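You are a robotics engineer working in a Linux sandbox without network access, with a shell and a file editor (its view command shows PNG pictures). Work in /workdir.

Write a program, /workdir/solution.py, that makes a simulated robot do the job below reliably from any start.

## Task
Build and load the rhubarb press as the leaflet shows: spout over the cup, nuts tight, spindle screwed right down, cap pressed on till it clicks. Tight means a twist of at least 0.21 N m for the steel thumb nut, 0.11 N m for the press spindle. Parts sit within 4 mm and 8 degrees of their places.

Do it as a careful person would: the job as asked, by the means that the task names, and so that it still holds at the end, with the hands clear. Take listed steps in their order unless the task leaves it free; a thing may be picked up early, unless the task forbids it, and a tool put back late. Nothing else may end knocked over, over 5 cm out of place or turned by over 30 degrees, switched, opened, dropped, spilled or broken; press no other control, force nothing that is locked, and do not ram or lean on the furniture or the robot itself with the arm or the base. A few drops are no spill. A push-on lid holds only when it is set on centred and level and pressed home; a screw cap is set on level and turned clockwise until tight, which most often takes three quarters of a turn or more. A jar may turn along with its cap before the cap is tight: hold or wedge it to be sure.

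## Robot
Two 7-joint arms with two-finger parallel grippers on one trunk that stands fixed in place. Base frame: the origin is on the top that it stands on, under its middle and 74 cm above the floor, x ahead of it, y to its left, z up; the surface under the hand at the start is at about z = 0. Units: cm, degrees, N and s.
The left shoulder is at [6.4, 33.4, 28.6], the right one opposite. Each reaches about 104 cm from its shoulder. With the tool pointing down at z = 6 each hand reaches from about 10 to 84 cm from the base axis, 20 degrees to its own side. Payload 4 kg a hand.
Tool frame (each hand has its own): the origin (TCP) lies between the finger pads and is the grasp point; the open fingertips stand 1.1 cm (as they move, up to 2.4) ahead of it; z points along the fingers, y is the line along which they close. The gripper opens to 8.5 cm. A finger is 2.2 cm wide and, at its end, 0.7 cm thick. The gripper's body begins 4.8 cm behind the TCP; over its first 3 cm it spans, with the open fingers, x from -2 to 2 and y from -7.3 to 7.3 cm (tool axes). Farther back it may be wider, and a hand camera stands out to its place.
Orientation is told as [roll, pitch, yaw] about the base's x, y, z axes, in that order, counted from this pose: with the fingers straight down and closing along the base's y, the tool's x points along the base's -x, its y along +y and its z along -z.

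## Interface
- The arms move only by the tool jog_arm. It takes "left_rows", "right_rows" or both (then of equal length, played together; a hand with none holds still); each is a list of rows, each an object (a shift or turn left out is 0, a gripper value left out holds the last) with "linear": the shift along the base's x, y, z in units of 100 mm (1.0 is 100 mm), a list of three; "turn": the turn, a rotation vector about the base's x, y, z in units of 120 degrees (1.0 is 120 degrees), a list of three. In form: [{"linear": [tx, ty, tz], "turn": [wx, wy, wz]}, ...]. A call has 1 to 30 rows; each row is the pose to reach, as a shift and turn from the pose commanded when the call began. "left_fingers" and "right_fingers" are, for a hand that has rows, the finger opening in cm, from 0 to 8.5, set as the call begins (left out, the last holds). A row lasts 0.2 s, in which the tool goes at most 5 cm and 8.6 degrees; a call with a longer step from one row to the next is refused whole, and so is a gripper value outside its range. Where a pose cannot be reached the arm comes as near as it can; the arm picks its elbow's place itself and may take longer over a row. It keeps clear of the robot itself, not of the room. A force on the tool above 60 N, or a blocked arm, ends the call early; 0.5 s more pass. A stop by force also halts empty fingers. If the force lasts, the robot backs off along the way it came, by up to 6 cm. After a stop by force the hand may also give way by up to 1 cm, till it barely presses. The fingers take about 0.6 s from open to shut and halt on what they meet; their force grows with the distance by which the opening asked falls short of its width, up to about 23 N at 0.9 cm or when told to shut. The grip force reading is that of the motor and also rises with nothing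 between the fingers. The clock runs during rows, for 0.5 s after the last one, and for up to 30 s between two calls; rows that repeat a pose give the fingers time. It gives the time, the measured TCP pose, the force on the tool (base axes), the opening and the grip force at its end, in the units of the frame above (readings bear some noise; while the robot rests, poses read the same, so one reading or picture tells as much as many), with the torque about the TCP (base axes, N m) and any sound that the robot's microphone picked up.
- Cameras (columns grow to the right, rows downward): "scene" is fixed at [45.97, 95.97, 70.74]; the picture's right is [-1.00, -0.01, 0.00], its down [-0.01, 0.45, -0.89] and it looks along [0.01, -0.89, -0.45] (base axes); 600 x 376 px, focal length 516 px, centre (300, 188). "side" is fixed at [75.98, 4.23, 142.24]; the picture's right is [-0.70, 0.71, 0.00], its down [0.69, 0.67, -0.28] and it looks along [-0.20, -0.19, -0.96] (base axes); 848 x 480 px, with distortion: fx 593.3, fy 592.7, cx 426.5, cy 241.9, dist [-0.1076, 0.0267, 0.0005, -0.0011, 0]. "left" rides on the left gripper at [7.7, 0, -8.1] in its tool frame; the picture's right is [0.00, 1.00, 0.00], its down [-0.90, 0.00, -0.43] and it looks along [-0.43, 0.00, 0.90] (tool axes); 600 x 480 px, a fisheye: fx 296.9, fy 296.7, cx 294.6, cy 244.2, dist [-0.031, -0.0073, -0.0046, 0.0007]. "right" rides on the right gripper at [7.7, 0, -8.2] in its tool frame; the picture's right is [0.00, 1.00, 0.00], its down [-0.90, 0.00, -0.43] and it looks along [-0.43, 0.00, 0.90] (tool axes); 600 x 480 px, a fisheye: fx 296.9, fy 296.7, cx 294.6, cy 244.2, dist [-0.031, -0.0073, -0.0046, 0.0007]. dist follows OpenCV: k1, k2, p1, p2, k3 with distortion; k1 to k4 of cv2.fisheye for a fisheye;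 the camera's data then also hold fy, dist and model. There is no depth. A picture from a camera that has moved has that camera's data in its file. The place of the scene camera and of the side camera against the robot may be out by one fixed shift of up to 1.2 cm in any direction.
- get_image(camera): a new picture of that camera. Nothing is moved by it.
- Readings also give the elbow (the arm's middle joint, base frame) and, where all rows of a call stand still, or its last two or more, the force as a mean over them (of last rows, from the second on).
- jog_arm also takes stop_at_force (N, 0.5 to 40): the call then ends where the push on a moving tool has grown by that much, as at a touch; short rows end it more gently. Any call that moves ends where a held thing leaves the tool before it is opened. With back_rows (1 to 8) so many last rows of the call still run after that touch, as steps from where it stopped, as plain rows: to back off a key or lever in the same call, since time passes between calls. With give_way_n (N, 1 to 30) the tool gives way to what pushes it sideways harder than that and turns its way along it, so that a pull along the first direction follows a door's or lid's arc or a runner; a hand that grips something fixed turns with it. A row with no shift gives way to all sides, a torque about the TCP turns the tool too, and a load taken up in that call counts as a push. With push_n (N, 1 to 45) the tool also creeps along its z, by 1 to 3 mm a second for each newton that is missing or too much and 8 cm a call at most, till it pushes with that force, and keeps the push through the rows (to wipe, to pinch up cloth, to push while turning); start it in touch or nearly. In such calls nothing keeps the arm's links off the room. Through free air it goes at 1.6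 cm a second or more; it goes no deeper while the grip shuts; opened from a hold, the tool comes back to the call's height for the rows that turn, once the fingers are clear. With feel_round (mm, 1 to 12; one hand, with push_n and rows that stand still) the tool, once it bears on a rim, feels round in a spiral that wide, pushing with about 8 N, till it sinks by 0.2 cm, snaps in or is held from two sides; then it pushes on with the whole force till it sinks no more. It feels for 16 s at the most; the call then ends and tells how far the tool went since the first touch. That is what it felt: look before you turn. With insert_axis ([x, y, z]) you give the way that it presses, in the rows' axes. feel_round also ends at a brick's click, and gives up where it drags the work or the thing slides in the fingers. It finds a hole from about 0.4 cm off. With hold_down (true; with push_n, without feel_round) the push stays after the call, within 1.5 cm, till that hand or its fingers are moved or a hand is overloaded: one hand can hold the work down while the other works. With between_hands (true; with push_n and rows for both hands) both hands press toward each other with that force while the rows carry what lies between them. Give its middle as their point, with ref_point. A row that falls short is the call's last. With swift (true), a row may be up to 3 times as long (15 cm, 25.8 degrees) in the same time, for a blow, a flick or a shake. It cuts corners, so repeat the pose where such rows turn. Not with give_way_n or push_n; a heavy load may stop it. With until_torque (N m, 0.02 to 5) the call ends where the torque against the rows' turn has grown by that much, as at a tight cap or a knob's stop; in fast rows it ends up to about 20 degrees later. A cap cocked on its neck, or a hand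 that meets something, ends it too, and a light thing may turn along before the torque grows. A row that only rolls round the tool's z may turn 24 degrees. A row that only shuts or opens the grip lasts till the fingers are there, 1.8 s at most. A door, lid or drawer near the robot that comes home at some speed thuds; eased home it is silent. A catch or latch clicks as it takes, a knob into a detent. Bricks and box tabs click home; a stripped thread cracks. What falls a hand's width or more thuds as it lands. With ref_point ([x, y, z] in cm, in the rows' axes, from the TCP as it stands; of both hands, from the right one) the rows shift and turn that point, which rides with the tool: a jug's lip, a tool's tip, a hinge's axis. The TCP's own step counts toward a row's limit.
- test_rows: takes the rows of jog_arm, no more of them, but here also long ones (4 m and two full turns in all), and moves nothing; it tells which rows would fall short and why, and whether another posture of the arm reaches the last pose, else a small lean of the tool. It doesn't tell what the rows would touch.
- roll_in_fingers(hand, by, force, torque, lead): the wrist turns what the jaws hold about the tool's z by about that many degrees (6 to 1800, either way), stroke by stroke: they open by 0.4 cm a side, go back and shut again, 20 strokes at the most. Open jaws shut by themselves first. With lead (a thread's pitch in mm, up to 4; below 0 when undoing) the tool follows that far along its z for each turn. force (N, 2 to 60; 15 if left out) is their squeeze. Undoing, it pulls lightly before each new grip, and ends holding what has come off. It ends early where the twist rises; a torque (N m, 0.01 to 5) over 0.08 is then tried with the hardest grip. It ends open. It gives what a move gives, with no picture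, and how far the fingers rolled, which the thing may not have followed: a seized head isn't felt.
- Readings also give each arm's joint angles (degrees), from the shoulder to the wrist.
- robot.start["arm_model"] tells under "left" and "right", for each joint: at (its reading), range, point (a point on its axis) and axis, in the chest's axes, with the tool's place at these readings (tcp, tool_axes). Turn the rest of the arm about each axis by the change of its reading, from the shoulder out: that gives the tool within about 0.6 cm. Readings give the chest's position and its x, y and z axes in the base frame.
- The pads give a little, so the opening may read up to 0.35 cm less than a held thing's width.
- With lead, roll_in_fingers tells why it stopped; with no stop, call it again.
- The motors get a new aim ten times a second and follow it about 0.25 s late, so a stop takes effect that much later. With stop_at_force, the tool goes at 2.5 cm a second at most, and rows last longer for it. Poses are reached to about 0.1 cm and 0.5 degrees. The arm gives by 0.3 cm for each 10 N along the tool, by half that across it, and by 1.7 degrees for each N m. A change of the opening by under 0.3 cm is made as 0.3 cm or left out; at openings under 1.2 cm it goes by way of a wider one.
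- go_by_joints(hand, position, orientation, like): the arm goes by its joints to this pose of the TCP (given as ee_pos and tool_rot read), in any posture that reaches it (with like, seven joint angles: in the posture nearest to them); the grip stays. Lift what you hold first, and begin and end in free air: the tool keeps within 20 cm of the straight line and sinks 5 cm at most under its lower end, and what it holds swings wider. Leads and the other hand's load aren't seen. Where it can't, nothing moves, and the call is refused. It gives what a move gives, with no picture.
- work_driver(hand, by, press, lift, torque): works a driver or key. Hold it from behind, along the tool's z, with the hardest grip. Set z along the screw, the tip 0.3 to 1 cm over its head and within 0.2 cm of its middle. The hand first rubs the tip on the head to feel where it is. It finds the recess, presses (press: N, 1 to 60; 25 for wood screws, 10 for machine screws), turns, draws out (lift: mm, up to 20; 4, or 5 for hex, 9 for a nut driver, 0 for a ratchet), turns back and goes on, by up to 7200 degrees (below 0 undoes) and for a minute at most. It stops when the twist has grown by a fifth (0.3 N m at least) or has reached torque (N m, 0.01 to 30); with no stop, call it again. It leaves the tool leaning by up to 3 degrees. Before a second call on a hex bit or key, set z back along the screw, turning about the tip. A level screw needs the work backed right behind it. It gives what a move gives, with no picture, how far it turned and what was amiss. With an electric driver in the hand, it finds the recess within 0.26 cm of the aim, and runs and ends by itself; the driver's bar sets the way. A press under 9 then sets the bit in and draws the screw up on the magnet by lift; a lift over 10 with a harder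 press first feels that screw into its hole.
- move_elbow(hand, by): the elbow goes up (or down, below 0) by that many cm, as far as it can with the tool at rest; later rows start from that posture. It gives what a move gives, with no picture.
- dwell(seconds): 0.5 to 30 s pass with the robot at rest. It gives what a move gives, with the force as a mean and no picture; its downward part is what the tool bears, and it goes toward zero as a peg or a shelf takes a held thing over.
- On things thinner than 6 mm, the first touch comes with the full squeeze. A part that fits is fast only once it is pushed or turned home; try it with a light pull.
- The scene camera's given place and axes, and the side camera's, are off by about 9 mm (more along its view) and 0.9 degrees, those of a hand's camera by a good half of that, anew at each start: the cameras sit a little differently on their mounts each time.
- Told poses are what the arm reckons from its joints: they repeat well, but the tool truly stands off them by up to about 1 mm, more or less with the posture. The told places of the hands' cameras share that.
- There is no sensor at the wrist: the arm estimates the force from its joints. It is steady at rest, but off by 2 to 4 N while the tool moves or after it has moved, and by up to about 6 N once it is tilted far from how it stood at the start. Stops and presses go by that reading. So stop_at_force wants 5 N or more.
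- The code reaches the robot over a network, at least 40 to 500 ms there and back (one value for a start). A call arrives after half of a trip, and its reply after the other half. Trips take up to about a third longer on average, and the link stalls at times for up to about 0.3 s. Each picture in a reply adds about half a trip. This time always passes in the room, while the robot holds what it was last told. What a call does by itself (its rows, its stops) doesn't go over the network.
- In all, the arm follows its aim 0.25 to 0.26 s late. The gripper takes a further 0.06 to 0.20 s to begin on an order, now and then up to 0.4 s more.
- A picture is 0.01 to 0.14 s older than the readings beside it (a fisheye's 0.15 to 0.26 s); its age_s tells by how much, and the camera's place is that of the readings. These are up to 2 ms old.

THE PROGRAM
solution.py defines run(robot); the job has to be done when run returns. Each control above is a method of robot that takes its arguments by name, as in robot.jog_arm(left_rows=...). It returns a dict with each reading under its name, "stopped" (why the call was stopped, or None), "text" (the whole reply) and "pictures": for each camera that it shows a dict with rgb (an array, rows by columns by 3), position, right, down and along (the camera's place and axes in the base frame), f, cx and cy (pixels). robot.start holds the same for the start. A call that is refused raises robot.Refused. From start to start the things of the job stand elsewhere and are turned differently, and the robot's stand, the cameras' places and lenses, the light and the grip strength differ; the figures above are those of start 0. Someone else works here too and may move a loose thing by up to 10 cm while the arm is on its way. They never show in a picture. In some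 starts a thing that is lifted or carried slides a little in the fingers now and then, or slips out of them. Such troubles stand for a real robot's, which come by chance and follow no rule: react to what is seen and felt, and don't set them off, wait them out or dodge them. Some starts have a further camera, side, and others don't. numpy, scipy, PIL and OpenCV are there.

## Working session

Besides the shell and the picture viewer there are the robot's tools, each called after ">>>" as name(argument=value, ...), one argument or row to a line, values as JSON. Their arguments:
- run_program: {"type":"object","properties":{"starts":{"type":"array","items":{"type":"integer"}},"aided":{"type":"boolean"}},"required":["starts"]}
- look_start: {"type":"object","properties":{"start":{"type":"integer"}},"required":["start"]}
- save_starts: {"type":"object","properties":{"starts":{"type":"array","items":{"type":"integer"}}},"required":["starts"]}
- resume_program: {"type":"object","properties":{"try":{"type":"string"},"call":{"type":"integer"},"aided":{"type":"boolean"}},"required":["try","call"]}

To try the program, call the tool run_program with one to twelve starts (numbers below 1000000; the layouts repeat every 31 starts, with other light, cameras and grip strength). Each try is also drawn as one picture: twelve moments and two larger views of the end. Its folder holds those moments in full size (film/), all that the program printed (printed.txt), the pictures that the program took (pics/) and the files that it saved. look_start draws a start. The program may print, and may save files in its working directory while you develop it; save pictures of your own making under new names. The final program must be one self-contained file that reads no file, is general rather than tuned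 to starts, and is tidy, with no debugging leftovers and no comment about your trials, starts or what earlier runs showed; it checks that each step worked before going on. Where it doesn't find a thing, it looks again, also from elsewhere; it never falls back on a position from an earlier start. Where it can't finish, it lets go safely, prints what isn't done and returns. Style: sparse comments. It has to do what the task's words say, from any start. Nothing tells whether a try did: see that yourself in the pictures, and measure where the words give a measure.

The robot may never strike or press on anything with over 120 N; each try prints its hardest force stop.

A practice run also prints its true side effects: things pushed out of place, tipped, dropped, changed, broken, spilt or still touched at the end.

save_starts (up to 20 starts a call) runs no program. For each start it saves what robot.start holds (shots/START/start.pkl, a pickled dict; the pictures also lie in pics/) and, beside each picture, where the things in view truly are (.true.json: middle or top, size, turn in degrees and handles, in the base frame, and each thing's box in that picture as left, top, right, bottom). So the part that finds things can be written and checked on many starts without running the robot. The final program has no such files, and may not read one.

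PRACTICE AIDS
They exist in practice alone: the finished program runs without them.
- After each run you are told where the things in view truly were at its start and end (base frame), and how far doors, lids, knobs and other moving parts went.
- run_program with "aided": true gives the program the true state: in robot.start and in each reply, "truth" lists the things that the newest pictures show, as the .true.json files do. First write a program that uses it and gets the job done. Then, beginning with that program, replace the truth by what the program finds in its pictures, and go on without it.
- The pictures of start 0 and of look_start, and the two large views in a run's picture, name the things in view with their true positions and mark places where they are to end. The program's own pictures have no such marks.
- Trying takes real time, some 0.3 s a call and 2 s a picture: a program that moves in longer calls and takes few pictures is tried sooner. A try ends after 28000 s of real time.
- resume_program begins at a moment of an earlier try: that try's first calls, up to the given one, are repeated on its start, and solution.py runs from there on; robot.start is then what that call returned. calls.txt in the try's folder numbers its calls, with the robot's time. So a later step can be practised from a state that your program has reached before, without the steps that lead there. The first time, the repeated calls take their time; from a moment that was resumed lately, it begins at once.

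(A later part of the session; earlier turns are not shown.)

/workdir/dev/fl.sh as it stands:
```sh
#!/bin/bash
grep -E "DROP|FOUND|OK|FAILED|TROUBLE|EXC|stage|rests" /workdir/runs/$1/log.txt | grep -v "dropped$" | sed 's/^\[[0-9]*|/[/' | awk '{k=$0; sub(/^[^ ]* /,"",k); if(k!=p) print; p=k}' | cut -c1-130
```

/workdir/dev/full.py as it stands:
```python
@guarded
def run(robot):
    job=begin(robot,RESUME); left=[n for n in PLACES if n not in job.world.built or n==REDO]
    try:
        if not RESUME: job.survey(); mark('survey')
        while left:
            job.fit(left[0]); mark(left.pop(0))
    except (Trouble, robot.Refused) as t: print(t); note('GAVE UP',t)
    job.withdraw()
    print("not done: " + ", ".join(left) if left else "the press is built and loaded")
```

```bash
cd /workdir; sed -i 's/|stage|rests/|stage|drag/' dev/fl.sh; for s in 33 36 47 54; do echo == $s; dev/fl.sh 057_start$s | cut -c1-105 | sed 's/ err \[[^]]*\]//; s/TROUBLE/T/' | head -48; done
```

```text
== 33
[p12] DROP disc flip 104
[p16] FOUND disc true [40.4, -81.7, 0.5] t180 est t180
[p16] stage right disc 0.55 [20.08 16.06] 54.38 20.00 180.00 90.00
[p18] T disc the disc slipped out of the fingers
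[p33] FOUND disc true [19.0, 25.1, 2.9] t90
[p33] T disc the disc is not to be found
[p52] FOUND disc true [19.0, 25.1, 2.9] t90
[p52] T disc the disc is not to be found
[p67] FOUND disc true [19.0, 25.1, 2.9] t90
[p67] T disc the disc is not to be found
[p85] FOUND disc true [19.0, 25.1, 2.9] t90
[p85] T disc the disc is not to be found
[p101] FOUND disc true [12.4, 23.7, 2.9] t90
[p101] T disc the disc is not to be found
[p120] FOUND disc true [12.4, 23.7, 2.9] t90
[p120] T disc the disc is not to be found
[p136] FOUND disc true [12.4, 23.7, 2.9] t90
[p136] T disc the disc is not to be found
[p136] FAILED disc
[p139] DROP plate flip 104
[p143] FOUND plate true [43.2, -82.1, 1.9] t140 est t140
[p143] stage right plate 0.50 [19.63 16.06] 29.51 29.86 139.86 39.86
[p145] T plate the plate slipped out of the fingers
[p149] FOUND plate true [44.4, -81.4, 1.4] t180 est t179
[p149] stage right plate 0.50 [19.63 16.06] 4.00 20.72 179.26 140.00
[p156] FOUND plate true [19.4, 15.3, 1.9] t140 est t140
[p156] stage right plate 0.50 [ 37.63 -82.94] 28.50 50.00 140.00 40.00
[p163] FOUND plate true [37.9, -82.7, 1.4] t0 est t0
[p167] OK plate 2 true [38.6, -83.0, 1.4] t0 est t0
[p169] DROP bag1 foot base 9
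[p173] FOUND bag1 true [43.1, -45.0, 1.8] t154 est t26
[p177] OK bag1 1 unseen
[p179] DROP nut1 foot base 4
[p183] FOUND nut1 unseen
[p183] stage right nut1 1.05 [ 55.73 -64.94] 77.40 50.00 180.00 90.00
[p185] T nut1 no way leads to the nut1's place
[p190] FOUND nut1 unseen
[p190] stage right nut1 1.05 [22.73 16.06] 50.57 40.00 180.00 90.00
[p192] T nut1 the nut1 slipped out of the fingers
[p196] FOUND nut1 unseen
[p196] stage right nut1 1.05 [16.73 16.06] 66.93 50.00 180.00 90.00
[p198] T nut1 the nut1 slipped out of the fingers
[p210] FOUND nut1 unseen
[p214] OK nut1 5 unseen
[p216] DROP cap foot base 6
[p220] FOUND cap unseen
[p224] OK cap 1 unseen
[p226] DROP handle foot base 16
== 36
[p15] DROP disc flip 104
[p19] FOUND disc true [30.1, -4.3, 0.5] t180 est t180
[p19] stage right disc 0.55 [27.31  9.82] 56.39 20.00 180.00 90.00
[p29] FOUND disc true [26.9, 10.1, 2.9] t90 est t90
[p29] stage right disc 0.55 [24.76 -2.18] 48.43 30.00 90.00 0.00
[p36] FOUND disc true [24.7, -2.2, 0.5] t0 est t0
[p40] OK disc 1 true [24.8, -2.2, 0.5] t0 est t0
[p43] DROP plate flip 104
[p47] FOUND plate true [24.9, 12.4, 1.4] t180 est t179
[p47] stage right plate 0.50 [11.86 18.82] 8.38 30.34 178.77 140.00
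[p54] FOUND plate true [12.2, 19.4, 1.9] t140 est t139
[p54] stage right plate 0.50 [23.89 12.82] 36.16 28.80 138.80 38.80
[p61] FOUND plate true [23.9, 12.8, 1.4] t0 est t1
[p65] OK plate 1 true [21.7, 12.8, 1.4] t0 est t0
[p67] DROP bag1 foot base 12
[p71] FOUND bag1 true [49.4, -53.8, 1.8] t158 est t22
[p75] OK bag1 1 true [54.7, -62.1, 0.9] t180 est t0
[p77] DROP nut1 foot base 19
[p86] FOUND nut1 true [28.4, -40.6, 0.8] t180 est t180
[p86] stage right nut1 1.05 [29.96  6.82] 56.38 40.00 180.00 90.00
[p90] FOUND handle true [26.2, -32.7, 0.7] t0 est t0
[p90] T nut1 not where they were: handle
[p90] stage right nut1 1.05 [29.96  6.82] 59.80 40.00 180.00 90.00
[p97] FOUND nut1 true [30.7, 7.2, 1.4] t90 est t90
[p97] stage right nut1 1.05 [15.76  3.82] 38.27 40.00 90.00 0.00
[p104] FOUND nut1 true [15.7, 3.7, 0.8] t0 est t0
[p108] OK nut1 2 true [33.8, 6.7, 0.8] t0 est t0
[p110] DROP cap foot base 18
[p126] FOUND cap true [52.3, -46.2, 1.9] t0 est t0
[p129] T cap no hand can get hold of the cap
[p129] FOUND cap true [52.3, -46.2, 1.9] t0 est t0
[p129] T cap the cap is not to be found
[p129] FOUND cap true [52.3, -46.2, 1.9] t0 est t0
[p129] T cap the cap is not to be found
[p129] FOUND cap true [52.3, -46.2, 1.9] t0 est t0
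[p129] T cap the cap is not to be found
[p129] FOUND cap true [52.3, -46.2, 1.9] t0 est t0
[p129] T cap the cap is not to be found
[p129] FOUND cap true [52.3, -46.2, 1.9] t0 est t0
[p129] T cap the cap is not to be found
[p129] FOUND cap true [52.3, -46.2, 1.9] t0 est t0
[p129] T cap the cap is not to be found
[p129] FOUND cap true [52.3, -46.2, 1.9] t0 est t0
[p129] T cap the cap is not to be found
[p129] FAILED cap
[p131] DROP handle foot base 5
[p140] FOUND handle true [34.7, -47.9, 1.1] t90 est t0
[p156] FOUND handle true [34.7, -47.9, 1.1] t90
== 47
[p14] DROP disc flip 104
[p18] FOUND disc true [25.5, 8.5, 0.5] t180 est t180
[p18] stage right disc 0.55 [15.09 16.75] 55.69 20.00 180.00 90.00
[p20] T disc no way leads to the disc's place
[p25] FOUND disc true [24.5, 10.8, 0.5] t180 est t180
[p25] stage right disc 0.55 [12.09 16.75] 57.45 20.00 180.00 90.00
[p33] FOUND disc true [11.7, 16.9, 2.9] t90 est t90
[p33] stage right disc 0.55 [24.54 10.75] 78.75 30.00 90.00 0.00
[p40] FOUND disc true [24.5, 10.8, 0.5] t0 est t0
[p44] OK disc 2 true [21.6, 13.8, 0.5] t0 est t0
[p47] DROP plate flip 104
[p51] FOUND plate true [10.2, 16.8, 1.9] t140 est t140
[p51] stage right plate 0.50 [14.64  1.75] -7.09 0.00 140.00 140.00
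[p58] FOUND plate true [15.2, 0.8, 1.9] t140 est t139
[p58] stage right plate 0.50 [ 5.66 13.75] 28.54 49.12 139.12 39.12
[p60] T plate no way leads to the plate's place
[p60] T plate there is no room to put the plate down
[p60] FAILED plate
[p60] EXC Trouble('there is no room to put the plate down') put_aside:1856 < run:2352 < run:2293
== 54
[p12] DROP disc flip 104
[p16] FOUND disc true [35.2, -8.3, 0.5] t180 est t180
[p16] stage right disc 0.55 [35.52  3.67] 56.93 20.00 180.00 90.00
[p23] FOUND disc true [35.2, 4.3, 2.9] t90 est t90
[p23] stage right disc 0.55 [32.97 -8.33] 49.81 50.00 90.00 0.00
[p30] FOUND disc true [33.0, -8.4, 0.5] t0 est t0
[p34] OK disc 1 true [33.0, -8.4, 0.5] t0 est t0
[p36] T plate the plate slipped out of the fingers
[p40] FOUND plate true [20.0, -84.5, 1.4] t180 est t180
[p43] DROP plate flip 104
[p47] FOUND plate true [20.2, -0.1, 1.9] t140 est t139
[p47] stage right plate 0.50 [32.08  6.67] 26.78 49.44 139.44 39.44
[p54] FOUND plate true [32.0, 6.7, 1.4] t0 est t0
[p58] OK plate 2 true [27.0, 6.6, 1.4] t0 est t0
[p60] DROP bag1 foot base 20
[p64] FOUND bag1 true [24.5, -72.1, 1.8] t25 est t25
[p68] OK bag1 1 true [26.8, -83.3, 0.9] t0 est t0
[p70] DROP nut1 foot base 14
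[p74] FOUND nut1 true [16.6, -49.7, 0.8] t0 est t0
[p74] stage right nut1 1.05 [ 47.97 -26.33] 30.17 20.00 0.00 0.00
[p81] OK nut1 1 true [47.9, -26.4, 0.8] t0 est t0
[p83] DROP cap foot base 4
[p98] FOUND cap true [23.8, -53.4, 1.9] t0
[p98] T cap the cap is not to be found
[p113] FOUND cap true [23.8, -53.4, 1.9] t0
[p113] T cap the cap is not to be found
[p128] FOUND cap true [23.8, -53.4, 1.9] t0
[p128] T cap the cap is not to be found
[p143] FOUND cap true [23.8, -53.4, 1.9] t0
[p143] T cap the cap is not to be found
[p158] FOUND cap true [23.8, -53.4, 1.9] t0
[p158] T cap the cap is not to be found
[p173] FOUND cap true [23.8, -53.4, 1.9] t0
[p173] T cap the cap is not to be found
[p188] FOUND cap true [23.8, -53.4, 1.9] t0
[p188] T cap the cap is not to be found
[p203] FOUND cap true [23.8, -53.4, 1.9] t0
[p203] T cap the cap is not to be found
[p203] FAILED cap
[p205] DROP handle foot base 11
[p209] FOUND handle true [19.0, -67.8, 0.7] t180 est t0
[p213] OK handle 1 unseen
```

```bash
cd /workdir && ls && wc -l src/*.py && cat dev/release.sh dev/go.sh dev/build.sh
```

```text
__pycache__
dev
pics
runs
shots
solution.py
src
src_035
src_054
start0
   104 src/a_geom.py
    84 src/b_arm.py
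    85 src/c_view.py
   248 src/d_shapes.py
    72 src/e_fit.py
   318 src/f_find.py
   176 src/g_world.py
   172 src/h_hand.py
   113 src/i_plan.py
   174 src/j_eye.py
   370 src/k_move.py
   299 src/l_job.py
  2215 total
#!/bin/bash
# the self-contained program: the sources without their note(...) lines
cd /workdir; python3 - <<'PY'
import glob,re
fs=sorted(glob.glob('src/[a-x]_*.py'))
s='\n\n\n'.join(open(f).read().strip() for f in fs)+'\n'
s=''.join(l for l in s.splitlines(True) if not re.match(r'\s*note\(',l))
assert 'note(' not in s
open('solution.py','w').write(s)
PY
python3 -m py_compile solution.py && wc -l solution.py; python3 -m pyflakes solution.py 2>/dev/null
#!/bin/bash
# go.sh [run call [redo]]
cd /workdir; if [ -n "$1" ]; then echo "RESUME=('$1',$2); REDO='$3'" > /tmp/res.py; else echo > /tmp/res.py; fi
dev/build.sh dev/full.py /tmp/res.py
#!/bin/bash
cd /workdir; python3 - "$@" <<'PY'
import sys,glob
fs=sorted(glob.glob('src/[a-x]_*.py'))+['dev/z_dev.py']+sys.argv[1:]
open('solution.py','w').write('\n\n\n'.join(open(f).read().strip() for f in fs)+'\n')
PY
python3 -m py_compile solution.py
```

```bash
cd /workdir && cat src/k_move.py
```

```text
# ---------------------------------------------------------------- taking and setting down

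@dataclasses.dataclass
class Place:
    """Where a thing is to rest, on the base or on the bench, and how it is to be brought there."""

    rest: object
    turns: object
    on_base: bool = True
    rise: float = HOVER  # heights that it is carried in at, aimed from and let go from
    near: float = 1.5
    drop: float = 0.0
    plumb: float = 90  # greatest pitch of the grip
    roll: float = 0  # room that the wrist needs
    host: object = None  # the part that it goes on or into, with so much play, keyed to it or not
    play: float = 0.0
    keyed: bool = False
    rings: int = 1  # of taps that seek the way in
    leeway: float = 0.27

    def poses(self, world):
        """Poses to let go at."""
        pose = raised(world.poses["base"] @ self.rest if self.on_base else self.rest, self.drop)
        return np.array([frame(pose[:3, 3], rot("z", turn) @ pose[:3, :3]) for turn in self.turns])


def tumbled(name, pose):
    """Whether a thing has to be set upright before it is fitted."""
    return kind_of(name) in TILTS and name != "spindle" and lean_of(pose) > 30


def next_tilt(kind, tilt):
    """The tilt that a fallen thing is given next on its way to upright."""
    return max(tilt - 100, *(lower for lower in TILTS[kind] if lower < tilt - 20))


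class Mover(Scout):
    """Picks things up and brings them to their places."""

    def __init__(self, robot):
        super().__init__(robot)
        self.setbacks, self.random = 0, np.random.default_rng(0)

    def varied(self, cost):
        """Costs, the more shuffled the more often a step has gone wrong."""
        return cost + 12 * max(self.setbacks - 1, 0) * self.random.random(cost.shape)

    def rate(self, hand, name, hold, poses, place):
        """Grips for a thing, and for each of its poses and each grip a posture and the cost of going on to a place."""
        if tumbled(name, poses[0]) or tumbled(name, place.rest):
            choice = righting_grips(hold, lean_of(poses[0]), lean_of(place.rest))
        elif name == "spindle" and on_its_side(poses[0]):
            choice = lying_grips(hold)
        else:
            choice = standing_grips(kind_of(name), hold, place.plumb)
        grips, prices = map(np.array, zip(*choice))
        q, cost = rate_grips(hand, name, poses, grips, HOVER, (hold.width, hold.wide))
        if np.isfinite(cost).any():
            cost += rate_grips(hand, name, place.poses(self.world), grips, place.rise, (hold.width, hold.parting))[1].min(0)
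        return grips, q, cost + prices

    def rate_places(self, place):
        """For each way in which the load may lie at a place, a posture over it and its cost."""
        hand = self.hand
        rated = rate_grips(hand, hand.load, place.poses(self.world), inv(hand.seat)[None], place.rise, (hand.hold.width, hand.hold.parting), 0.35)
        return [v[:, 0] for v in rated]

    def plan(self, name, hold, place):
        """The best way to take a thing that lets it be set at a place, as (cost, posture, its pose, grip), or None."""
        hand, pose = self.hand, self.world.poses[name]
        poses = turned(pose, [0] if on_its_side(pose) and kind_of(name) in TILTS else hold.turns)
        grips, q, cost = self.rate(hand, name, hold, poses, place)
        cost = self.varied(cost + 0.08 * np.abs(q - hand.joints).max(2))
        best = zip(*np.unravel_index(np.argsort(cost, axis=None), cost.shape))
        return next(hand.reachable([(cost[i, j], q[i, j], poses[i], grips[j]) for i, j in best if np.isfinite(cost[i, j])], hold.wide), None)

    def take(self, name, hold, way, chances=0):
        """Grips a thing and lifts it, for so many tries at fitting it."""
        world, hand = self.world, self.hand
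        _, q, world.poses[name], grip = way
        hand.fingers(hold.wide)
        if not hand.travel(q, raised(world.poses[name] @ grip, HOVER)):
            raise Trouble(f"no way leads to the {name}")
        self.review(name, hand.look())
        tool = world.poses[name] @ grip
        hand.shift(raised(tool, HOVER))
        if hand.slide(tool, stop_at_force=9):
            raise Trouble(f"the fingers met something on the way down to the {name}")
        hand.fingers(0)
        note("gripped", name, hand.gap, hand.force)
        if not hold.width - min(0.6 * hold.width, 0.4) < hand.gap < hold.width + 0.6:
            hand.fingers(hold.wide)
            raise Trouble(f"the fingers got no proper hold of the {name}")
        hand.load, hand.hold, hand.held, hand.chances = name, hold, hand.gap, chances
        hand.seat = inv(hand.pose) @ world.poses.pop(name)
        self.see_load(hand.look(), resting=True)
        above = hand.aim[2, 3] + HOVER
        if kind_of(name) in TILTS:
            self.leave_edge()
        hand.slide(raised(hand.aim, above - hand.aim[2, 3]))

    def leave_edge(self):
        """Draws a load that could roll off the bench away from the edge, as far as there is room, while it is still low."""
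        world, hand = self.world, self.hand
        balls, low, here = hand.balls(), raised(hand.aim, 1.5), middle_of(hand.load, hand.aim @ hand.seat)
        shifts = np.vstack([ring(r, 0, 18) for r in (4, 7, 10, 13)])
        gains = np.minimum(depth_within(world.edges, here + shifts), 18) - depth_within(world.edges, here) - 0.2 * np.linalg.norm(shifts, axis=1)
        for shift in shifts[np.argsort(-gains)[:np.sum(gains > 2)]]:
            path = np.array([shifted(low, t * shift) for t in np.linspace(0, 1, 14)] + [shifted(low, shift + UP * dz) for dz in (2, 4, 6)])
            room = world.clearance(carry(path, balls[:, :3]), balls[:, 3], sunk=9)
            if room.min() > np.clip(room[0] - 0.1, 0.3, 1.5) and room[13:].min() > 3:
                q, reached = hand.arm.refine(np.tile(hand.joints, (len(path), 1)), path)
                if reached.all() and hand.arm.slack(q).min() > 0.6 and link_clearance(hand.arm, world, q, balls).min() > 1.5:
                    note("inland", hand.load, depth_within(world.edges, here), depth_within(world.edges, here + shift))
                    hand.jog(path[:14])
                    return

    def review(self, name, view):
        """Makes sure that a thing, and those around it, still stand where they were."""
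        world = self.world
        before = dict(world.poses)
        around = [other for other, pose in before.items() if other not in (name, "leaflet", *world.built) and apart(pose, view.tool) < 16]
        doubtful = [] if self.check(name, [view], 0.4) else [name]
        doubtful += [other for other in around if self.check(other, [view], 0.3) is False]
        aim, moved = self.hand.aim, False
        self.doubts.update(doubtful)
        for other in doubtful:
            self.search(other, before[other], [view])
            if apart(world.poses[other], before[other]) > 0.8:
                self.doubts[other], moved = 0, True
        if moved or name in doubtful or self.hand.aim is not aim:
            raise Trouble("not where they were: " + ", ".join(doubtful))

    def see_load(self, view, resting=False):
        """Whether the held thing is seen, and so how it sits in the fingers; once lifted, it may have slid down in them."""
        hand, seat = self.hand, self.hand.seat
        eye, hidden = inv(view.pose) @ view.tool, functools.partial(self.world.hidden, skip=[hand.load])
        fall = frame(UP * (tip_lead(view.gap) - 0.7), rot("y", math.degrees(math.atan2(-view.tool[2, 0], -view.tool[2, 2]))))

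        def fit(spread, guess=None):
            sight = Sight(view, SHAPES[kind_of(hand.load)], lambda x: eye @ fall @ twist(x) @ inv(fall) @ seat, hidden)
            return Fit([sight], spread, (5, 3, 2, 1.5), guess)

        def likeliest(spread, across, down, pivots):
            fits = [fit(spread, [x, 0, z, 0, pivot, 0]) for x in across for z in down for pivot in pivots]
            return max(fits, key=lambda f: f.support - 0.04 * np.linalg.norm(f.x[:3]) - 0.2 * abs(f.x[4]))

        if resting:
            best = likeliest([0.2, 0.1, 0.03, 0.003, 0.003, 0.02 * (len(LOOKS[kind_of(hand.load)][0]) > 1)], (0, -0.15, 0.15, -0.3, 0.3), [0], [0])
            note("seat", hand.load, best.support, best.x, dev=(view, best))
        else:
            overlap = tip_lead(view.gap) - apply(seat, SHAPES[kind_of(hand.load)].cloud)[:, 2].min()
            best = likeliest([0.02, 0.05, 0.3, 0.004, 0.005, 0.004], [0], np.arange(-0.5, np.clip(overlap, 1, 3), 0.25), [0])
            free = likeliest([0.3, 0.05, 0.3, 0.01, 0.05, 0.01], (0, -0.3, 0.3), (best.x[2],), (0, -0.12, 0.12, -0.27, 0.27))
            note("load", hand.load, best.support, best.x[2], free.support, free.support > 1.3 * best.support and free.x, dev=(view, best))
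            best = free if free.support > 1.3 * best.support else best
        if best.support > 0.25:
            hand.seat = fall @ twist(best.x) @ inv(fall) @ seat
        return best.support > 0.25

    def see_base(self, view):
        """Pose of the base as this very posture of the arm reckons it."""
        world = self.world
        pose = world.poses["base"]
        sight = Sight(view, SHAPES["base"], lambda x: inv(view.pose) @ pose @ twist(x), functools.partial(world.hidden, skip=["base"]))
        fit = Fit([sight], [0.5, 0.5, 0.03, 0.0005, 0.0005, 0.05], (8, 5, 3, 2, 1.5))
        note("anchor", fit.support, sight.share, fit.x, dev=(view, fit))
        if sight.share < 0.12:
            return pose
        if fit.support < 0.4:
            self.astray["base"] = pose
            raise Trouble("the base is not where it was")
        seen = pose @ twist(fit.x)
        world.put("base", flat(*seen[:2, 3], 0, yaw_of(seen)))
        return seen

    def bring(self, place):
        """Holds the load just over its place; gives the pose that it is to be let go at."""
        world, hand, name = self.world, self.hand, self.hand.load
        poses, grip = place.poses(world), inv(hand.seat)
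        q, cost = self.rate_places(place)
        cost = self.varied(cost + 0.08 * np.abs(q - hand.joints).max(1) + hand.arm.cramped(q, place.roll))
        i = next((i for i in np.argsort(cost)[:8] if np.isfinite(cost[i]) and hand.travel(q[i], raised(poses[i] @ grip, place.rise))), None)
        if i is None:
            raise Trouble(f"no way leads to the {name}'s place")
        if not place.on_base:
            self.see_load(hand.look())
            return poses[i]
        relative = inv(world.poses["base"]) @ poses[i]

        def sighted():
            view = hand.look()
            if not self.see_load(view):
                raise Trouble(f"the {name} is not seen in the fingers")
            return view

        pose = self.see_base(sighted()) @ relative
        over = raised(pose @ inv(hand.seat), place.near)
        hand.shift(raised(over, hand.aim[2, 3] - over[2, 3]))
        if over[2, 3] < hand.aim[2, 3] - 4 and hand.slide(raised(over, 3)) or hand.slide(over, stop_at_force=10):
            raise Trouble(f"the {name} met something on its way down")
        sighted()
        hand.shift(raised(pose @ inv(hand.seat), place.near))
        return pose

    def height(self, pose):
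        return (self.hand.pose @ self.hand.seat)[2, 3] - pose[2, 3]

    def lower(self, pose):
        """Lowers the load till it bears on something; tells how high over the pose it then is."""
        hand, above = self.hand, self.height(pose)
        if above <= 0.8 or not hand.slide(raised(hand.aim, 0.6 - above), 0.25, stop_at_force=8):
            hand.slide(raised(hand.aim, -min(above, 0.6) - 0.45), 0.1, stop_at_force=5)
        note("lowered", self.height(pose), hand.force)
        return self.height(pose)

    def settle(self, pose, place):
        """Brings the load home from just over its place; where it stands up, taps round about."""
        hand, over = self.hand, self.hand.aim
        for offset in np.vstack([ring(0.2 * k, 0, max(6 * k, 1)) for k in range(place.rings + 1)]):
            if offset.any():
                hand.slide(raised(hand.aim, over[2, 3] - hand.aim[2, 3]), 0.5)
                hand.shift(shifted(over, offset))
            if self.lower(pose) < 0.4:
                break
            hand.press(8)
            for wiggle in (6, -12) if place.keyed else ():
                if self.height(pose) > 0.4:
                    hand.turn_about(pose[:3, 3], wiggle, 5)
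            if self.lower(pose) < 0.4:
                break
        if not -0.35 < self.height(pose) < 0.4:
            raise Trouble(f"the {hand.load} ends {self.height(pose):+.1f} cm off its height")

    def release(self, pose, rise=HOVER):
        """Lets the load go, to rest at a pose, and draws back."""
        hand, name = self.hand, self.hand.load
        hand.load = None
        hand.fingers(hand.hold.parting)
        self.world.poses[name] = pose
        hand.slide(raised(hand.aim, rise))

    def set_down(self, place):
        hand = self.hand
        pose = self.bring(place)
        if not place.on_base:
            self.lower(raised(pose, -place.drop))
        elif place.drop:  # the fingers don't fit into the basket: they stop just over its rim
            tips = apply(hand.aim, finger_shape(round(hand.gap, 2)).cloud)[:, 2].min()
            if hand.slide(raised(hand.aim, RIM_Z + 0.25 - tips), 0.25, stop_at_force=6):
                raise Trouble(f"the {hand.load} met the basket")
        else:
            self.settle(pose, place)
            if hand.load == "spindle" and not (self.see_load(hand.look()) and lean_of(hand.pose @ hand.seat) < 12):
                raise Trouble("the spindle has turned in the fingers")
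        self.release(raised(pose, -place.drop))

    def free_spots(self, name, near):
        """Free spots of the bench within easy reach, the best first."""
        world, reach = self.world, SHAPES[kind_of(name)].reach
        spots = world.free[:, :3]
        room = np.minimum(world.free[:, 3], world.clearance(spots[:, None] + 0.7 * UP, np.zeros(1), sunk=99, most=16))
        cost = 4 * np.maximum(reach + 5 - room, 0) + 0.05 * distances(spots, [near])[:, 0] + 0.5 * np.maximum(25 - spots[:, 0], 0)
        for hand in (self.main, self.hand):
            cost += np.maximum(np.abs(distances(spots, [hand.arm.shoulder])[:, 0] - 48) - 12, 0)
        cost = np.where(room < reach + 1, np.inf, self.varied(4 * cost))
        while np.isfinite(cost.min(initial=np.inf)):
            spot = spots[cost.argmin()]
            cost[distances(spots, [spot])[:, 0] < 8] = np.inf
            yield spot

    def stages(self, name, place=None):
        """Places on the bench, from which the main hand can take a thing on to a place if one is given.

        A fallen thing is to lie there one tilt nearer to upright, or failing that as it does now."""
        world, kind = self.world, kind_of(name)
        at = self.hand.pose @ self.hand.seat if self.hand.load else world.poses[name]
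        tilts = [min(TILTS.get(kind, [0]), key=lambda tilt: abs(tilt - lean_of(at)))]
        if tumbled(name, at) and not self.hand.load:
            tilts.insert(0, next_tilt(kind, lean_of(at)))
        for tilt in tilts:
            rest = LYING if kind == "spindle" else resting(kind, tilt)
            for spot in itertools.islice(self.free_spots(name, at[:3, 3]), 8):
                stage = Place(flat(*spot) @ rest, ROUND, on_base=False)
                if place is not None:
                    hold, goal = HOLDS[kind], place
                    if tumbled(name, rest):
                        hold, goal = holds_for(name, rest)[-1], Place(flat(*spot) @ resting(kind, next_tilt(kind, tilt)), ROUND, on_base=False)
                    onward = self.rate(self.main, name, hold, stage.poses(world), goal)[2].min(1)
                    stage.turns = np.array(ROUND)[onward < min(onward.min() + 20, 200)]
                if len(stage.turns):
                    yield stage

    def put_aside(self, onward=None):
        """Sets the load down on a free place of the bench."""
        name = self.hand.load
        for drop, place in ((0, onward), (0.6, onward), (0.6, None), (1.5, None)):
            for stage in self.stages(name, place):
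                stage.drop = drop
                if np.isfinite(self.rate_places(stage)[1]).any():
                    return self.set_down(stage)
        raise Trouble(f"there is no room to put the {name} down")

    def restage(self, hand, name, onward=None):
        """Whether a hand could move a thing to a free place of the bench."""
        world = self.world
        self.use(hand)
        if not hand.calibrated:
            self.calibrate(self.look_round(world.poses["base"][:3, 3], 3) or [hand.look()])
        pose = world.poses[name]
        for stage in self.stages(name, onward):
            ways = [(hold, self.plan(name, hold, stage)) for hold in holds_for(name, pose)]
            hold, way = min(ways, key=lambda pair: pair[1][0] if pair[1] else np.inf)
            if way:
                note("stage", hand.side, name, hold.height, stage.rest[:2, 3], way[0], lean_of(way[2] @ way[3] @ frame(axes=DOWN)), lean_of(pose), lean_of(stage.rest))
                self.take(name, hold, way)
                self.set_down(stage)
                if tumbled(name, pose):
                    self.search(name, world.poses[name])
                return True
        return False

    def drag(self, hand, name):
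        """Whether the shut fingertips of a hand could draw a hemmed-in thing into the open."""
        world, pose, balls = self.world, self.world.poses[name], hand_balls(0.0)
        cloud, middle, shifts = apply(pose, SHAPES[kind_of(name)].cloud), middle_of(name, pose), ring(6, 0, 18)
        room = np.array([world.clearance(cloud + t * shifts[:, None], np.zeros(len(cloud)), [name], sunk=9) for t in np.linspace(0, 1, 7)])
        good = (room.min(0) > min(room[0, 0], 0.3) - 0.15) & (room[-1] > room[0] + 1) & (depth_within(world.edges, middle + shifts) > 8)
        if not good.any():
            return False
        shift, above = shifts[np.argmax(np.where(good, room.sum(0), -np.inf))], cloud[:, 2].max() - middle[2]
        ways = list(itertools.product(ROUND, (0, 15, 30, 45)))
        tools = np.array([tool_frame(middle, *way) @ flat(0, 0, -tip_lead(0.0)) for way in ways])
        steps = np.vstack([np.linspace(0 * UP, end, 7) for end in (shift, UP * (above + HOVER))])
        room = np.min([world.clearance(carry(tools, balls[:, :3]) + step, balls[:, 3], [name], sunk=9) for step in steps], 0)
        self.use(hand)
        hand.fingers(0.0)
        i = hand.visit([raised(tool, above + HOVER) for tool in tools], np.where(room > 0.1, np.array(ways)[:, 1] - 15 * room, np.inf))
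        if i is None:
            return False
        note("drag", hand.side, name, ways[i], shift)
        if not hand.slide(raised(tools[i], above + 1.2), stop_at_force=9):
            hand.slide(tools[i], 0.15, stop_at_force=5)
            hand.slide(shifted(hand.aim, shift), 0.3, push_n=5, insert_axis=[0, 0, -1])
        hand.slide(raised(hand.aim, above + HOVER))
        self.search(name, shifted(pose, shift))
        return True

    def fetch(self, name, place):
        """Gets a thing into the main hand so that it can go to its place, by way of the bench if need be."""
        world, hold = self.world, HOLDS[kind_of(name)]
        held = self.hand.load
        if held is not None:
            self.put_aside(place if held == name else None)
            self.search(held, world.poses[held])
        hands = sorted(self.hands, key=lambda hand: hand is not self.main)
        for _ in range(5):
            self.use(self.main)
            way = None if tumbled(name, world.poses[name]) else self.plan(name, hold, place)
            note("ways", name, way and (round(way[0]), round(lean_of(way[2] @ way[3] @ frame(axes=DOWN)))))
            if way:
                return self.take(name, hold, way, 1 if name == "spindle" else 2)
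            loose = [other for other in world.poses if kind_of(other) in HOLDS and other not in (name, *world.built)]
            rim = footprint(name, world.poses[name])[:, 0]
            gaps = {other: distances(rim, apply(world.poses[other], SHAPES[kind_of(other)].cloud)).min() for other in loose}
            moves = [(name, place)] + [(other, None) for other in sorted(loose, key=gaps.get) if gaps[other] < 8]
            if not any(self.restage(hand, *move) for move in moves for hand in hands) and not any(self.drag(hand, name) for hand in hands):
                break
        self.astray[name] = world.poses[name]
        raise Trouble(f"no hand can get hold of the {name}")
```

```bash
cd /workdir && cat src/l_job.py
```

```text
# ---------------------------------------------------------------- the press

def on_base(x, y, z, turns=ROUND, top=20.5, **options):
    return Place(flat(x, y, z), turns, rise=max(top - z - options.get("drop", 0), 4), **options)


# In the leaflet's order; nuts, spindle and cap are placed where their threads or snap begin.
PLACES = {
    "cup": on_base(0, CUP_Y, 1.0),
    "strainer": on_base(0, CUP_Y, 2.8, near=2.4, host="cup"),
    "pan": on_base(0, 0, BED_Z, [0], near=2.0),
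    "basket": on_base(0, 0, FLOOR_Z, HOLDS["basket"].turns, near=3.0, leeway=0.2),
    "bag1": on_base(0, 0, FLOOR_Z, QUARTERS, drop=6.0),
    "disc": on_base(0, 0, FLOOR_Z + 1.8, drop=4.3),
    "bag2": on_base(0, 0, FLOOR_Z + 2.7, QUARTERS, drop=3.3),
    "plate": on_base(0, 0, FLOOR_Z + 4.5, near=2.2, host="basket", play=0.1),
    "beam": on_base(0, 0, SHOULDER_Z, [0, 180], near=3.3, plumb=32),
    "nut1": on_base(POST_X, 0, STUD_Z, near=1.0, plumb=0, roll=110),
    "nut2": on_base(-POST_X, 0, STUD_Z, near=1.0, plumb=0, roll=110),
    "spindle": on_base(0, 0, BEAM_Z - 3.1, top=21.5, near=4.0, host="beam", rings=2),
    "handle": on_base(0, 0, BEAM_Z + 1.4, QUARTERS, top=24.5, near=3.0, plumb=20, roll=30, host="beam", keyed=True),
    "cap": on_base(0, 0, BEAM_Z + 2.85, top=24.5, near=1.6, plumb=20, host="beam"),
}

# How far a part screws down, its lead in mm, the twist to give it, and the fingertips' height over its foot.
THREADS = {"nut": (0.75, 1.25, 0.3, 0.5), "spindle": (1.0, 1.75, 0.18, 4.4)}

TRIES = 18


class Job(Mover):
    """The steps of the leaflet."""

    def come_down(self, name, height, gap, roll=0):
        """Hovers upright over a built part; gives the tool pose that has the fingertips at a height over its foot."""
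        world, hand = self.world, self.hand
        pose, rise = world.poses[name], max(24.5 - world.poses[name][2, 3] - height, 5)
        tools = np.array([tool_frame(pose[:3, 3] + UP * (height + tip_lead(gap)), yaw) for yaw in ROUND])
        balls = hand_balls(gap)
        room = np.min([world.clearance(carry(tools, balls[:, :3]) + UP * dz, balls[:, 3], [name]) for dz in range(0, 12, 2)], 0)
        hand.fingers(gap)
        i = hand.visit([raised(tool, rise) for tool in tools], np.where(room > 0.05, 30 * np.maximum(1 - room, 0), np.inf), roll)
        if i is None:
            raise Trouble(f"the hand does not get over the {name}")
        relative = inv(world.poses["base"]) @ tools[i]
        tool = self.see_base(hand.look()) @ relative
        hand.shift(raised(tool, rise))
        return tool

    def inspect(self, name):
        """Whether a look from above finds a part on the press; notes where it lies."""
        hand, pose = self.hand, self.world.poses[name]
        ways = [(tool_frame((0, 0, 0), yaw, pitch), z) for yaw in ROUND for pitch in (0, 15) for z in (33, 37)]
        tools = [shifted(T, np.r_[pose[:2, 3], z] - (T @ hand.camera @ hand.mount)[:3, 3]) for T, z in ways]
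        if hand.visit(tools, np.array([z for _, z in ways])) is None:
            raise Trouble(f"no view of the {name} is to be had")
        return self.seen_from_above(name, hand.look())

    def seen_from_above(self, name, view):
        self.see_base(view)
        world, kind, pose = self.world, kind_of(name), self.world.poses[name]

        def likeliest(starts):
            return max((fit_resting(world, name, start, [view], (5, 3, 2, 1.5)) for start in starts), key=lambda f: f[1].support)

        offsets = np.linspace(-0.9, 0.9, 7)
        seen, fit = likeliest(shifted(pose, offset) for offset in spots(offsets, offsets, [0]))
        if len(LOOKS[kind][0]) > 1:
            seen, fit = likeliest(turned(seen, range(-12, 13, 3)))
        tone, patch = LOOKS[kind][1][0]
        share = 1 if kind == "spindle" else tone_share(world, [view], name, apply(seen, patch), tone)
        note("inspect", name, fit.support, share, (inv(world.poses["base"]) @ seen)[:2, 3], wrap(yaw_of(seen) - yaw_of(pose)), dev=(view, fit))
        if fit.support < 0.3 or share < 0.15:
            return False
        world.poses[name] = seen
        return True

    def place_of(self, name):
        """A part's place, given how the parts before it have come to lie."""
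        place, back = copy.copy(PLACES[name]), inv(self.world.poses["base"])
        if place.host:
            off = (back @ self.world.poses[place.host] - place.rest)[:3, 3] * [1, 1, 0]
            place.rest = shifted(place.rest, unit(off) * max(np.linalg.norm(off) - place.play, 0))
        if place.keyed:
            place.turns = yaw_of(back @ self.world.poses["spindle"]) + np.array(QUARTERS)
        return place

    def misfit(self, name):
        """The shift and the turn that would put a part right."""
        pose, goals = self.world.poses[name], self.place_of(name).poses(self.world)
        turn = min((wrap(yaw_of(goal) - yaw_of(pose)) for goal in goals), key=abs)
        return (self.world.poses["base"] @ PLACES[name].rest - pose)[:3, 3] * [1, 1, 0], turn if len(goals) <= 4 else 0.0

    def fits(self, name):
        shift, turn = self.misfit(name)
        return np.linalg.norm(shift) < PLACES[name].leeway and abs(turn) < 5

    def nudge(self, name):
        """Drags what lies in the basket to its middle with the shut fingertips."""
        world, hand = self.world, self.hand
        (shift, turn), pose = self.misfit(name), world.poses[name]
        tool = self.come_down(name, SHAPES[kind_of(name)].cloud[:, 2].max(), 0.0, 30)
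        if hand.slide(raised(tool, 0.5), stop_at_force=10):
            raise Trouble(f"the fingers met something on the way down to the {name}")
        hand.slide(raised(tool, -0.4), 0.1, stop_at_force=5)
        hand.slide(frame(hand.aim[:3, 3] + shift, rot("z", turn) @ hand.aim[:3, :3]), 0.1, push_n=6, insert_axis=[0, 0, -1])
        hand.slide(raised(hand.aim, RIM_Z + 9 - hand.aim[2, 3]))
        world.poses[name] = frame(pose[:3, 3] + shift, rot("z", turn) @ pose[:3, :3])

    def start_nut(self, place):
        """Turns the held nut onto its stud till a light pull no longer lifts it."""
        hand, name = self.hand, self.hand.load
        pose = self.bring(place)
        if abs(self.lower(pose)) > 0.3:
            raise Trouble(f"the {name} does not meet its stud")
        hand.turn_about(pose[:3, 3], -80, 4)
        resting = hand.aim
        if not hand.slide(raised(resting, 0.8), 0.1, stop_at_force=7):
            raise Trouble(f"the thread of the {name} has not caught")
        hand.slide(resting, 0.1)
        self.release(raised(pose, -0.05), 5)

    def screw(self, name):
        """Screws a part down till it is tight, and a second try turns it no farther."""
        world, hand, kind = self.world, self.hand, kind_of(name)
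        travel, lead, torque, tips = THREADS[kind]
        home = PLACES[name].rest[2, 3] - travel
        tool = self.come_down(name, tips, HOLDS[kind].parting, 110)
        if hand.slide(tool, stop_at_force=9):
            raise Trouble(f"the fingers met something on the way down to the {name}")
        for _ in range(10):
            stopped = hand.order("roll_in_fingers", hand=hand.side, by=720, lead=lead, torque=torque) or ""
            hand.aim, rolled = hand.pose, hand.reply["fingers rolled"]
            if "nothing" in stopped:
                raise Trouble(f"the fingers find no {name} to turn")
            sunk = min(rolled / 3600 * lead, world.poses[name][2, 3] - home)
            world.poses[name], tool = raised(world.poses[name], -sunk), raised(tool, -sunk)
            note("rolled", rolled, stopped, world.poses[name][2, 3] - home, hand.pose[2, 3] - tool[2, 3], hand.joints[6])
            hand.slide(frame(tool[:3, 3], hand.aim[:3, :3]))
            if "torque asked" in stopped and rolled < 45:
                break
        else:
            raise Trouble(f"the {name} does not get tight")
        hand.slide(raised(hand.aim, HOVER))
        if self.measure(name)[2, 3] > home + 0.25:
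            raise Trouble(f"the {name} is not right down")
        world.poses[name][2, 3] = home

    def measure(self, name):
        """The pose of a part on top of the press, from close views that slant in from three sides."""
        hand, views, yaws = self.hand, [], []
        top = apply(self.world.poses[name], UP * SHAPES[kind_of(name)].cloud[:, 2].max()) - UP
        hand.fingers(8.5)
        for _ in range(3):
            ways = [(yaw, pitch, far) for yaw in ROUND for pitch in (-10, 0) for far in (15, 18) if all(abs(wrap(yaw - y)) >= 60 for y in yaws)]
            i = hand.visit([hand.looking(top, *way) for way in ways], np.array([pitch + 4 * far for _, pitch, far in ways]))
            if i is not None:
                yaws.append(ways[i][0])
                views.append(hand.look())
        if len(views) < 2:
            raise Trouble(f"no close views of the {name} are to be had")
        return self.seen_close(name, views)

    def seen_close(self, name, views):
        world, fits = self.world, []
        pose, shape = world.poses[name], SHAPES["square" if name == "spindle" else kind_of(name)]
        for dz, turn in itertools.product((-0.4, 0, 0.4, 0.8), range(0, 90, 15) if name == "spindle" else [0]):
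            start = pose @ flat(0, 0, dz, turn)
            sights = [Sight(view, shape, lambda x, view=view, i=i, start=start: inv(view.pose) @ shifted(start @ twist(x), x[6 + 3 * i:9 + 3 * i]),
                            functools.partial(world.hidden, skip=[name])) for i, view in enumerate(views)]
            fit = Fit(sights, [0.2, 0.2, 0.5, 0, 0, 0.15 * (name in ("spindle", "handle"))] + [0.04] * 3 * len(views), (6, 4, 3, 2, 1.5))
            fits.append((fit.support, start @ twist(fit.x), fit))
        support, seen, fit = max(fits, key=lambda f: f[0])
        note("measure", name, support, (inv(world.poses["base"]) @ seen)[:3, 3], yaw_of(inv(world.poses["base"]) @ seen), dev=(views[0], fit))
        if support < 0.3:
            self.give_up_for_lost(name)
        world.poses[name] = seen
        return seen

    def press_cap(self, place):
        """Sets the held cap on the pin and pushes till it clicks."""
        hand = self.hand
        pose = self.bring(place)
        hand.sounds = ""
        self.settle(pose, place)
        for force in (16, 22, 32):
            hand.press(force)
            if "snap" in hand.sounds or "click" in hand.sounds:
                return self.release(raised(pose, -0.15), 5)
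        raise Trouble("the cap does not click")

    def put_on(self, name):
        hand, place = self.hand, self.place_of(name)
        if hand.load != name and name not in self.world.poses:
            self.search(name, self.world.poses["base"])
        if hand.load != name or hand.chances <= 0:
            self.fetch(name, place)
        {"nut": self.start_nut, "cap": self.press_cap}.get(kind_of(name), self.set_down)(place)
        self.world.built.append(name)

    def give_up_for_lost(self, name):
        self.world.built.remove(name)
        self.astray[name] = self.world.poses.pop(name)
        raise Trouble(f"the {name} is not on the press")

    def finish(self, name):
        """Does what is left to do for a part that is on the press, and checks it."""
        world, kind = self.world, kind_of(name)
        if kind in THREADS:
            return self.screw(name)
        if kind in ("handle", "cap"):
            if self.measure(name)[2, 3] > PLACES[name].rest[2, 3] + 0.25 or not self.fits(name):
                world.built.remove(name)
                raise Trouble(f"the {name} does not sit right")
            world.poses[name][2, 3] = PLACES[name].rest[2, 3]
            return
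        for nudges_left in range(3, -1, -1):
            if not self.inspect(name):
                self.give_up_for_lost(name)
            if self.fits(name):
                return
            if not PLACES[name].drop:
                world.built.remove(name)
                raise Trouble(f"the {name} does not sit right")
            if nudges_left:
                self.nudge(name)
        print(f"the {name} lies a little off the basket's middle")

    def back_off(self):
        """Gets the hand clear after some trouble; shutting fingers may have caught an edge of what they lost."""
        hand = self.hand
        if hand.holding():
            hand.chances -= 1
        elif hand.load is not None:
            self.astray[hand.load], hand.load = hand.pose @ hand.seat, None
            hand.fingers(hand.gap + 0.8)
        if hand.aim[2, 3] < 27:
            hand.slide(raised(hand.aim, 4), 0.5, stop_at_force=12)

    def search(self, name, last, views=()):
        """A part that was last near its place is looked for there first; tells whether it lies there."""
        world = self.world
        place = world.poses["base"] @ PLACES[name].rest if name in PLACES else None
        if place is not None and apart(last, place) < 5 and last[2, 3] > place[2, 3] - 1.5:
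            world.poses[name] = flat(*place[:3, 3], yaw_of(last))
            if self.inspect(name):
                return True
            del world.poses[name]
        super().search(name, last, views)
        return False

    def recover(self):
        """Looks for whatever has gone astray."""
        self.back_off()
        for name, pose in sorted(self.astray.items(), key=lambda item: item[0] != "base"):
            if self.search(name, pose):
                self.world.built.append(name)
            del self.astray[name]

    def fit(self, name):
        """One step of the leaflet, tried anew where it goes wrong."""
        for self.setbacks in range(TRIES):
            try:
                if self.setbacks:
                    self.recover()
                if name not in self.world.built:
                    self.put_on(name)
                elif kind_of(name) in THREADS:
                    self.measure(name)
                return self.finish(name)
            except (Trouble, self.robot.Refused) as trouble:
                print(f"{name}: {trouble}")
                note("TROUBLE", name, trouble)
        raise Trouble(f"the {name} could not be fitted")

    def withdraw(self):
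        """Puts down whatever is still held and takes the hand away."""
        for _ in range(3):
            try:
                self.back_off()
                if self.hand.holding():
                    self.put_aside()
                return self.hand.park()
            except (Trouble, self.robot.Refused) as trouble:
                print(trouble)
                self.setbacks += 2


def run(robot):
    job, left = Job(robot), list(PLACES)
    try:
        job.survey()
        while left:
            job.fit(left[0])
            left.pop(0)
    except Exception as trouble:  # whatever went wrong, the hand still has to let go and get clear
        print(trouble)
    job.withdraw()
    print("not done: " + ", ".join(left) if left else "the press is built and loaded")
```

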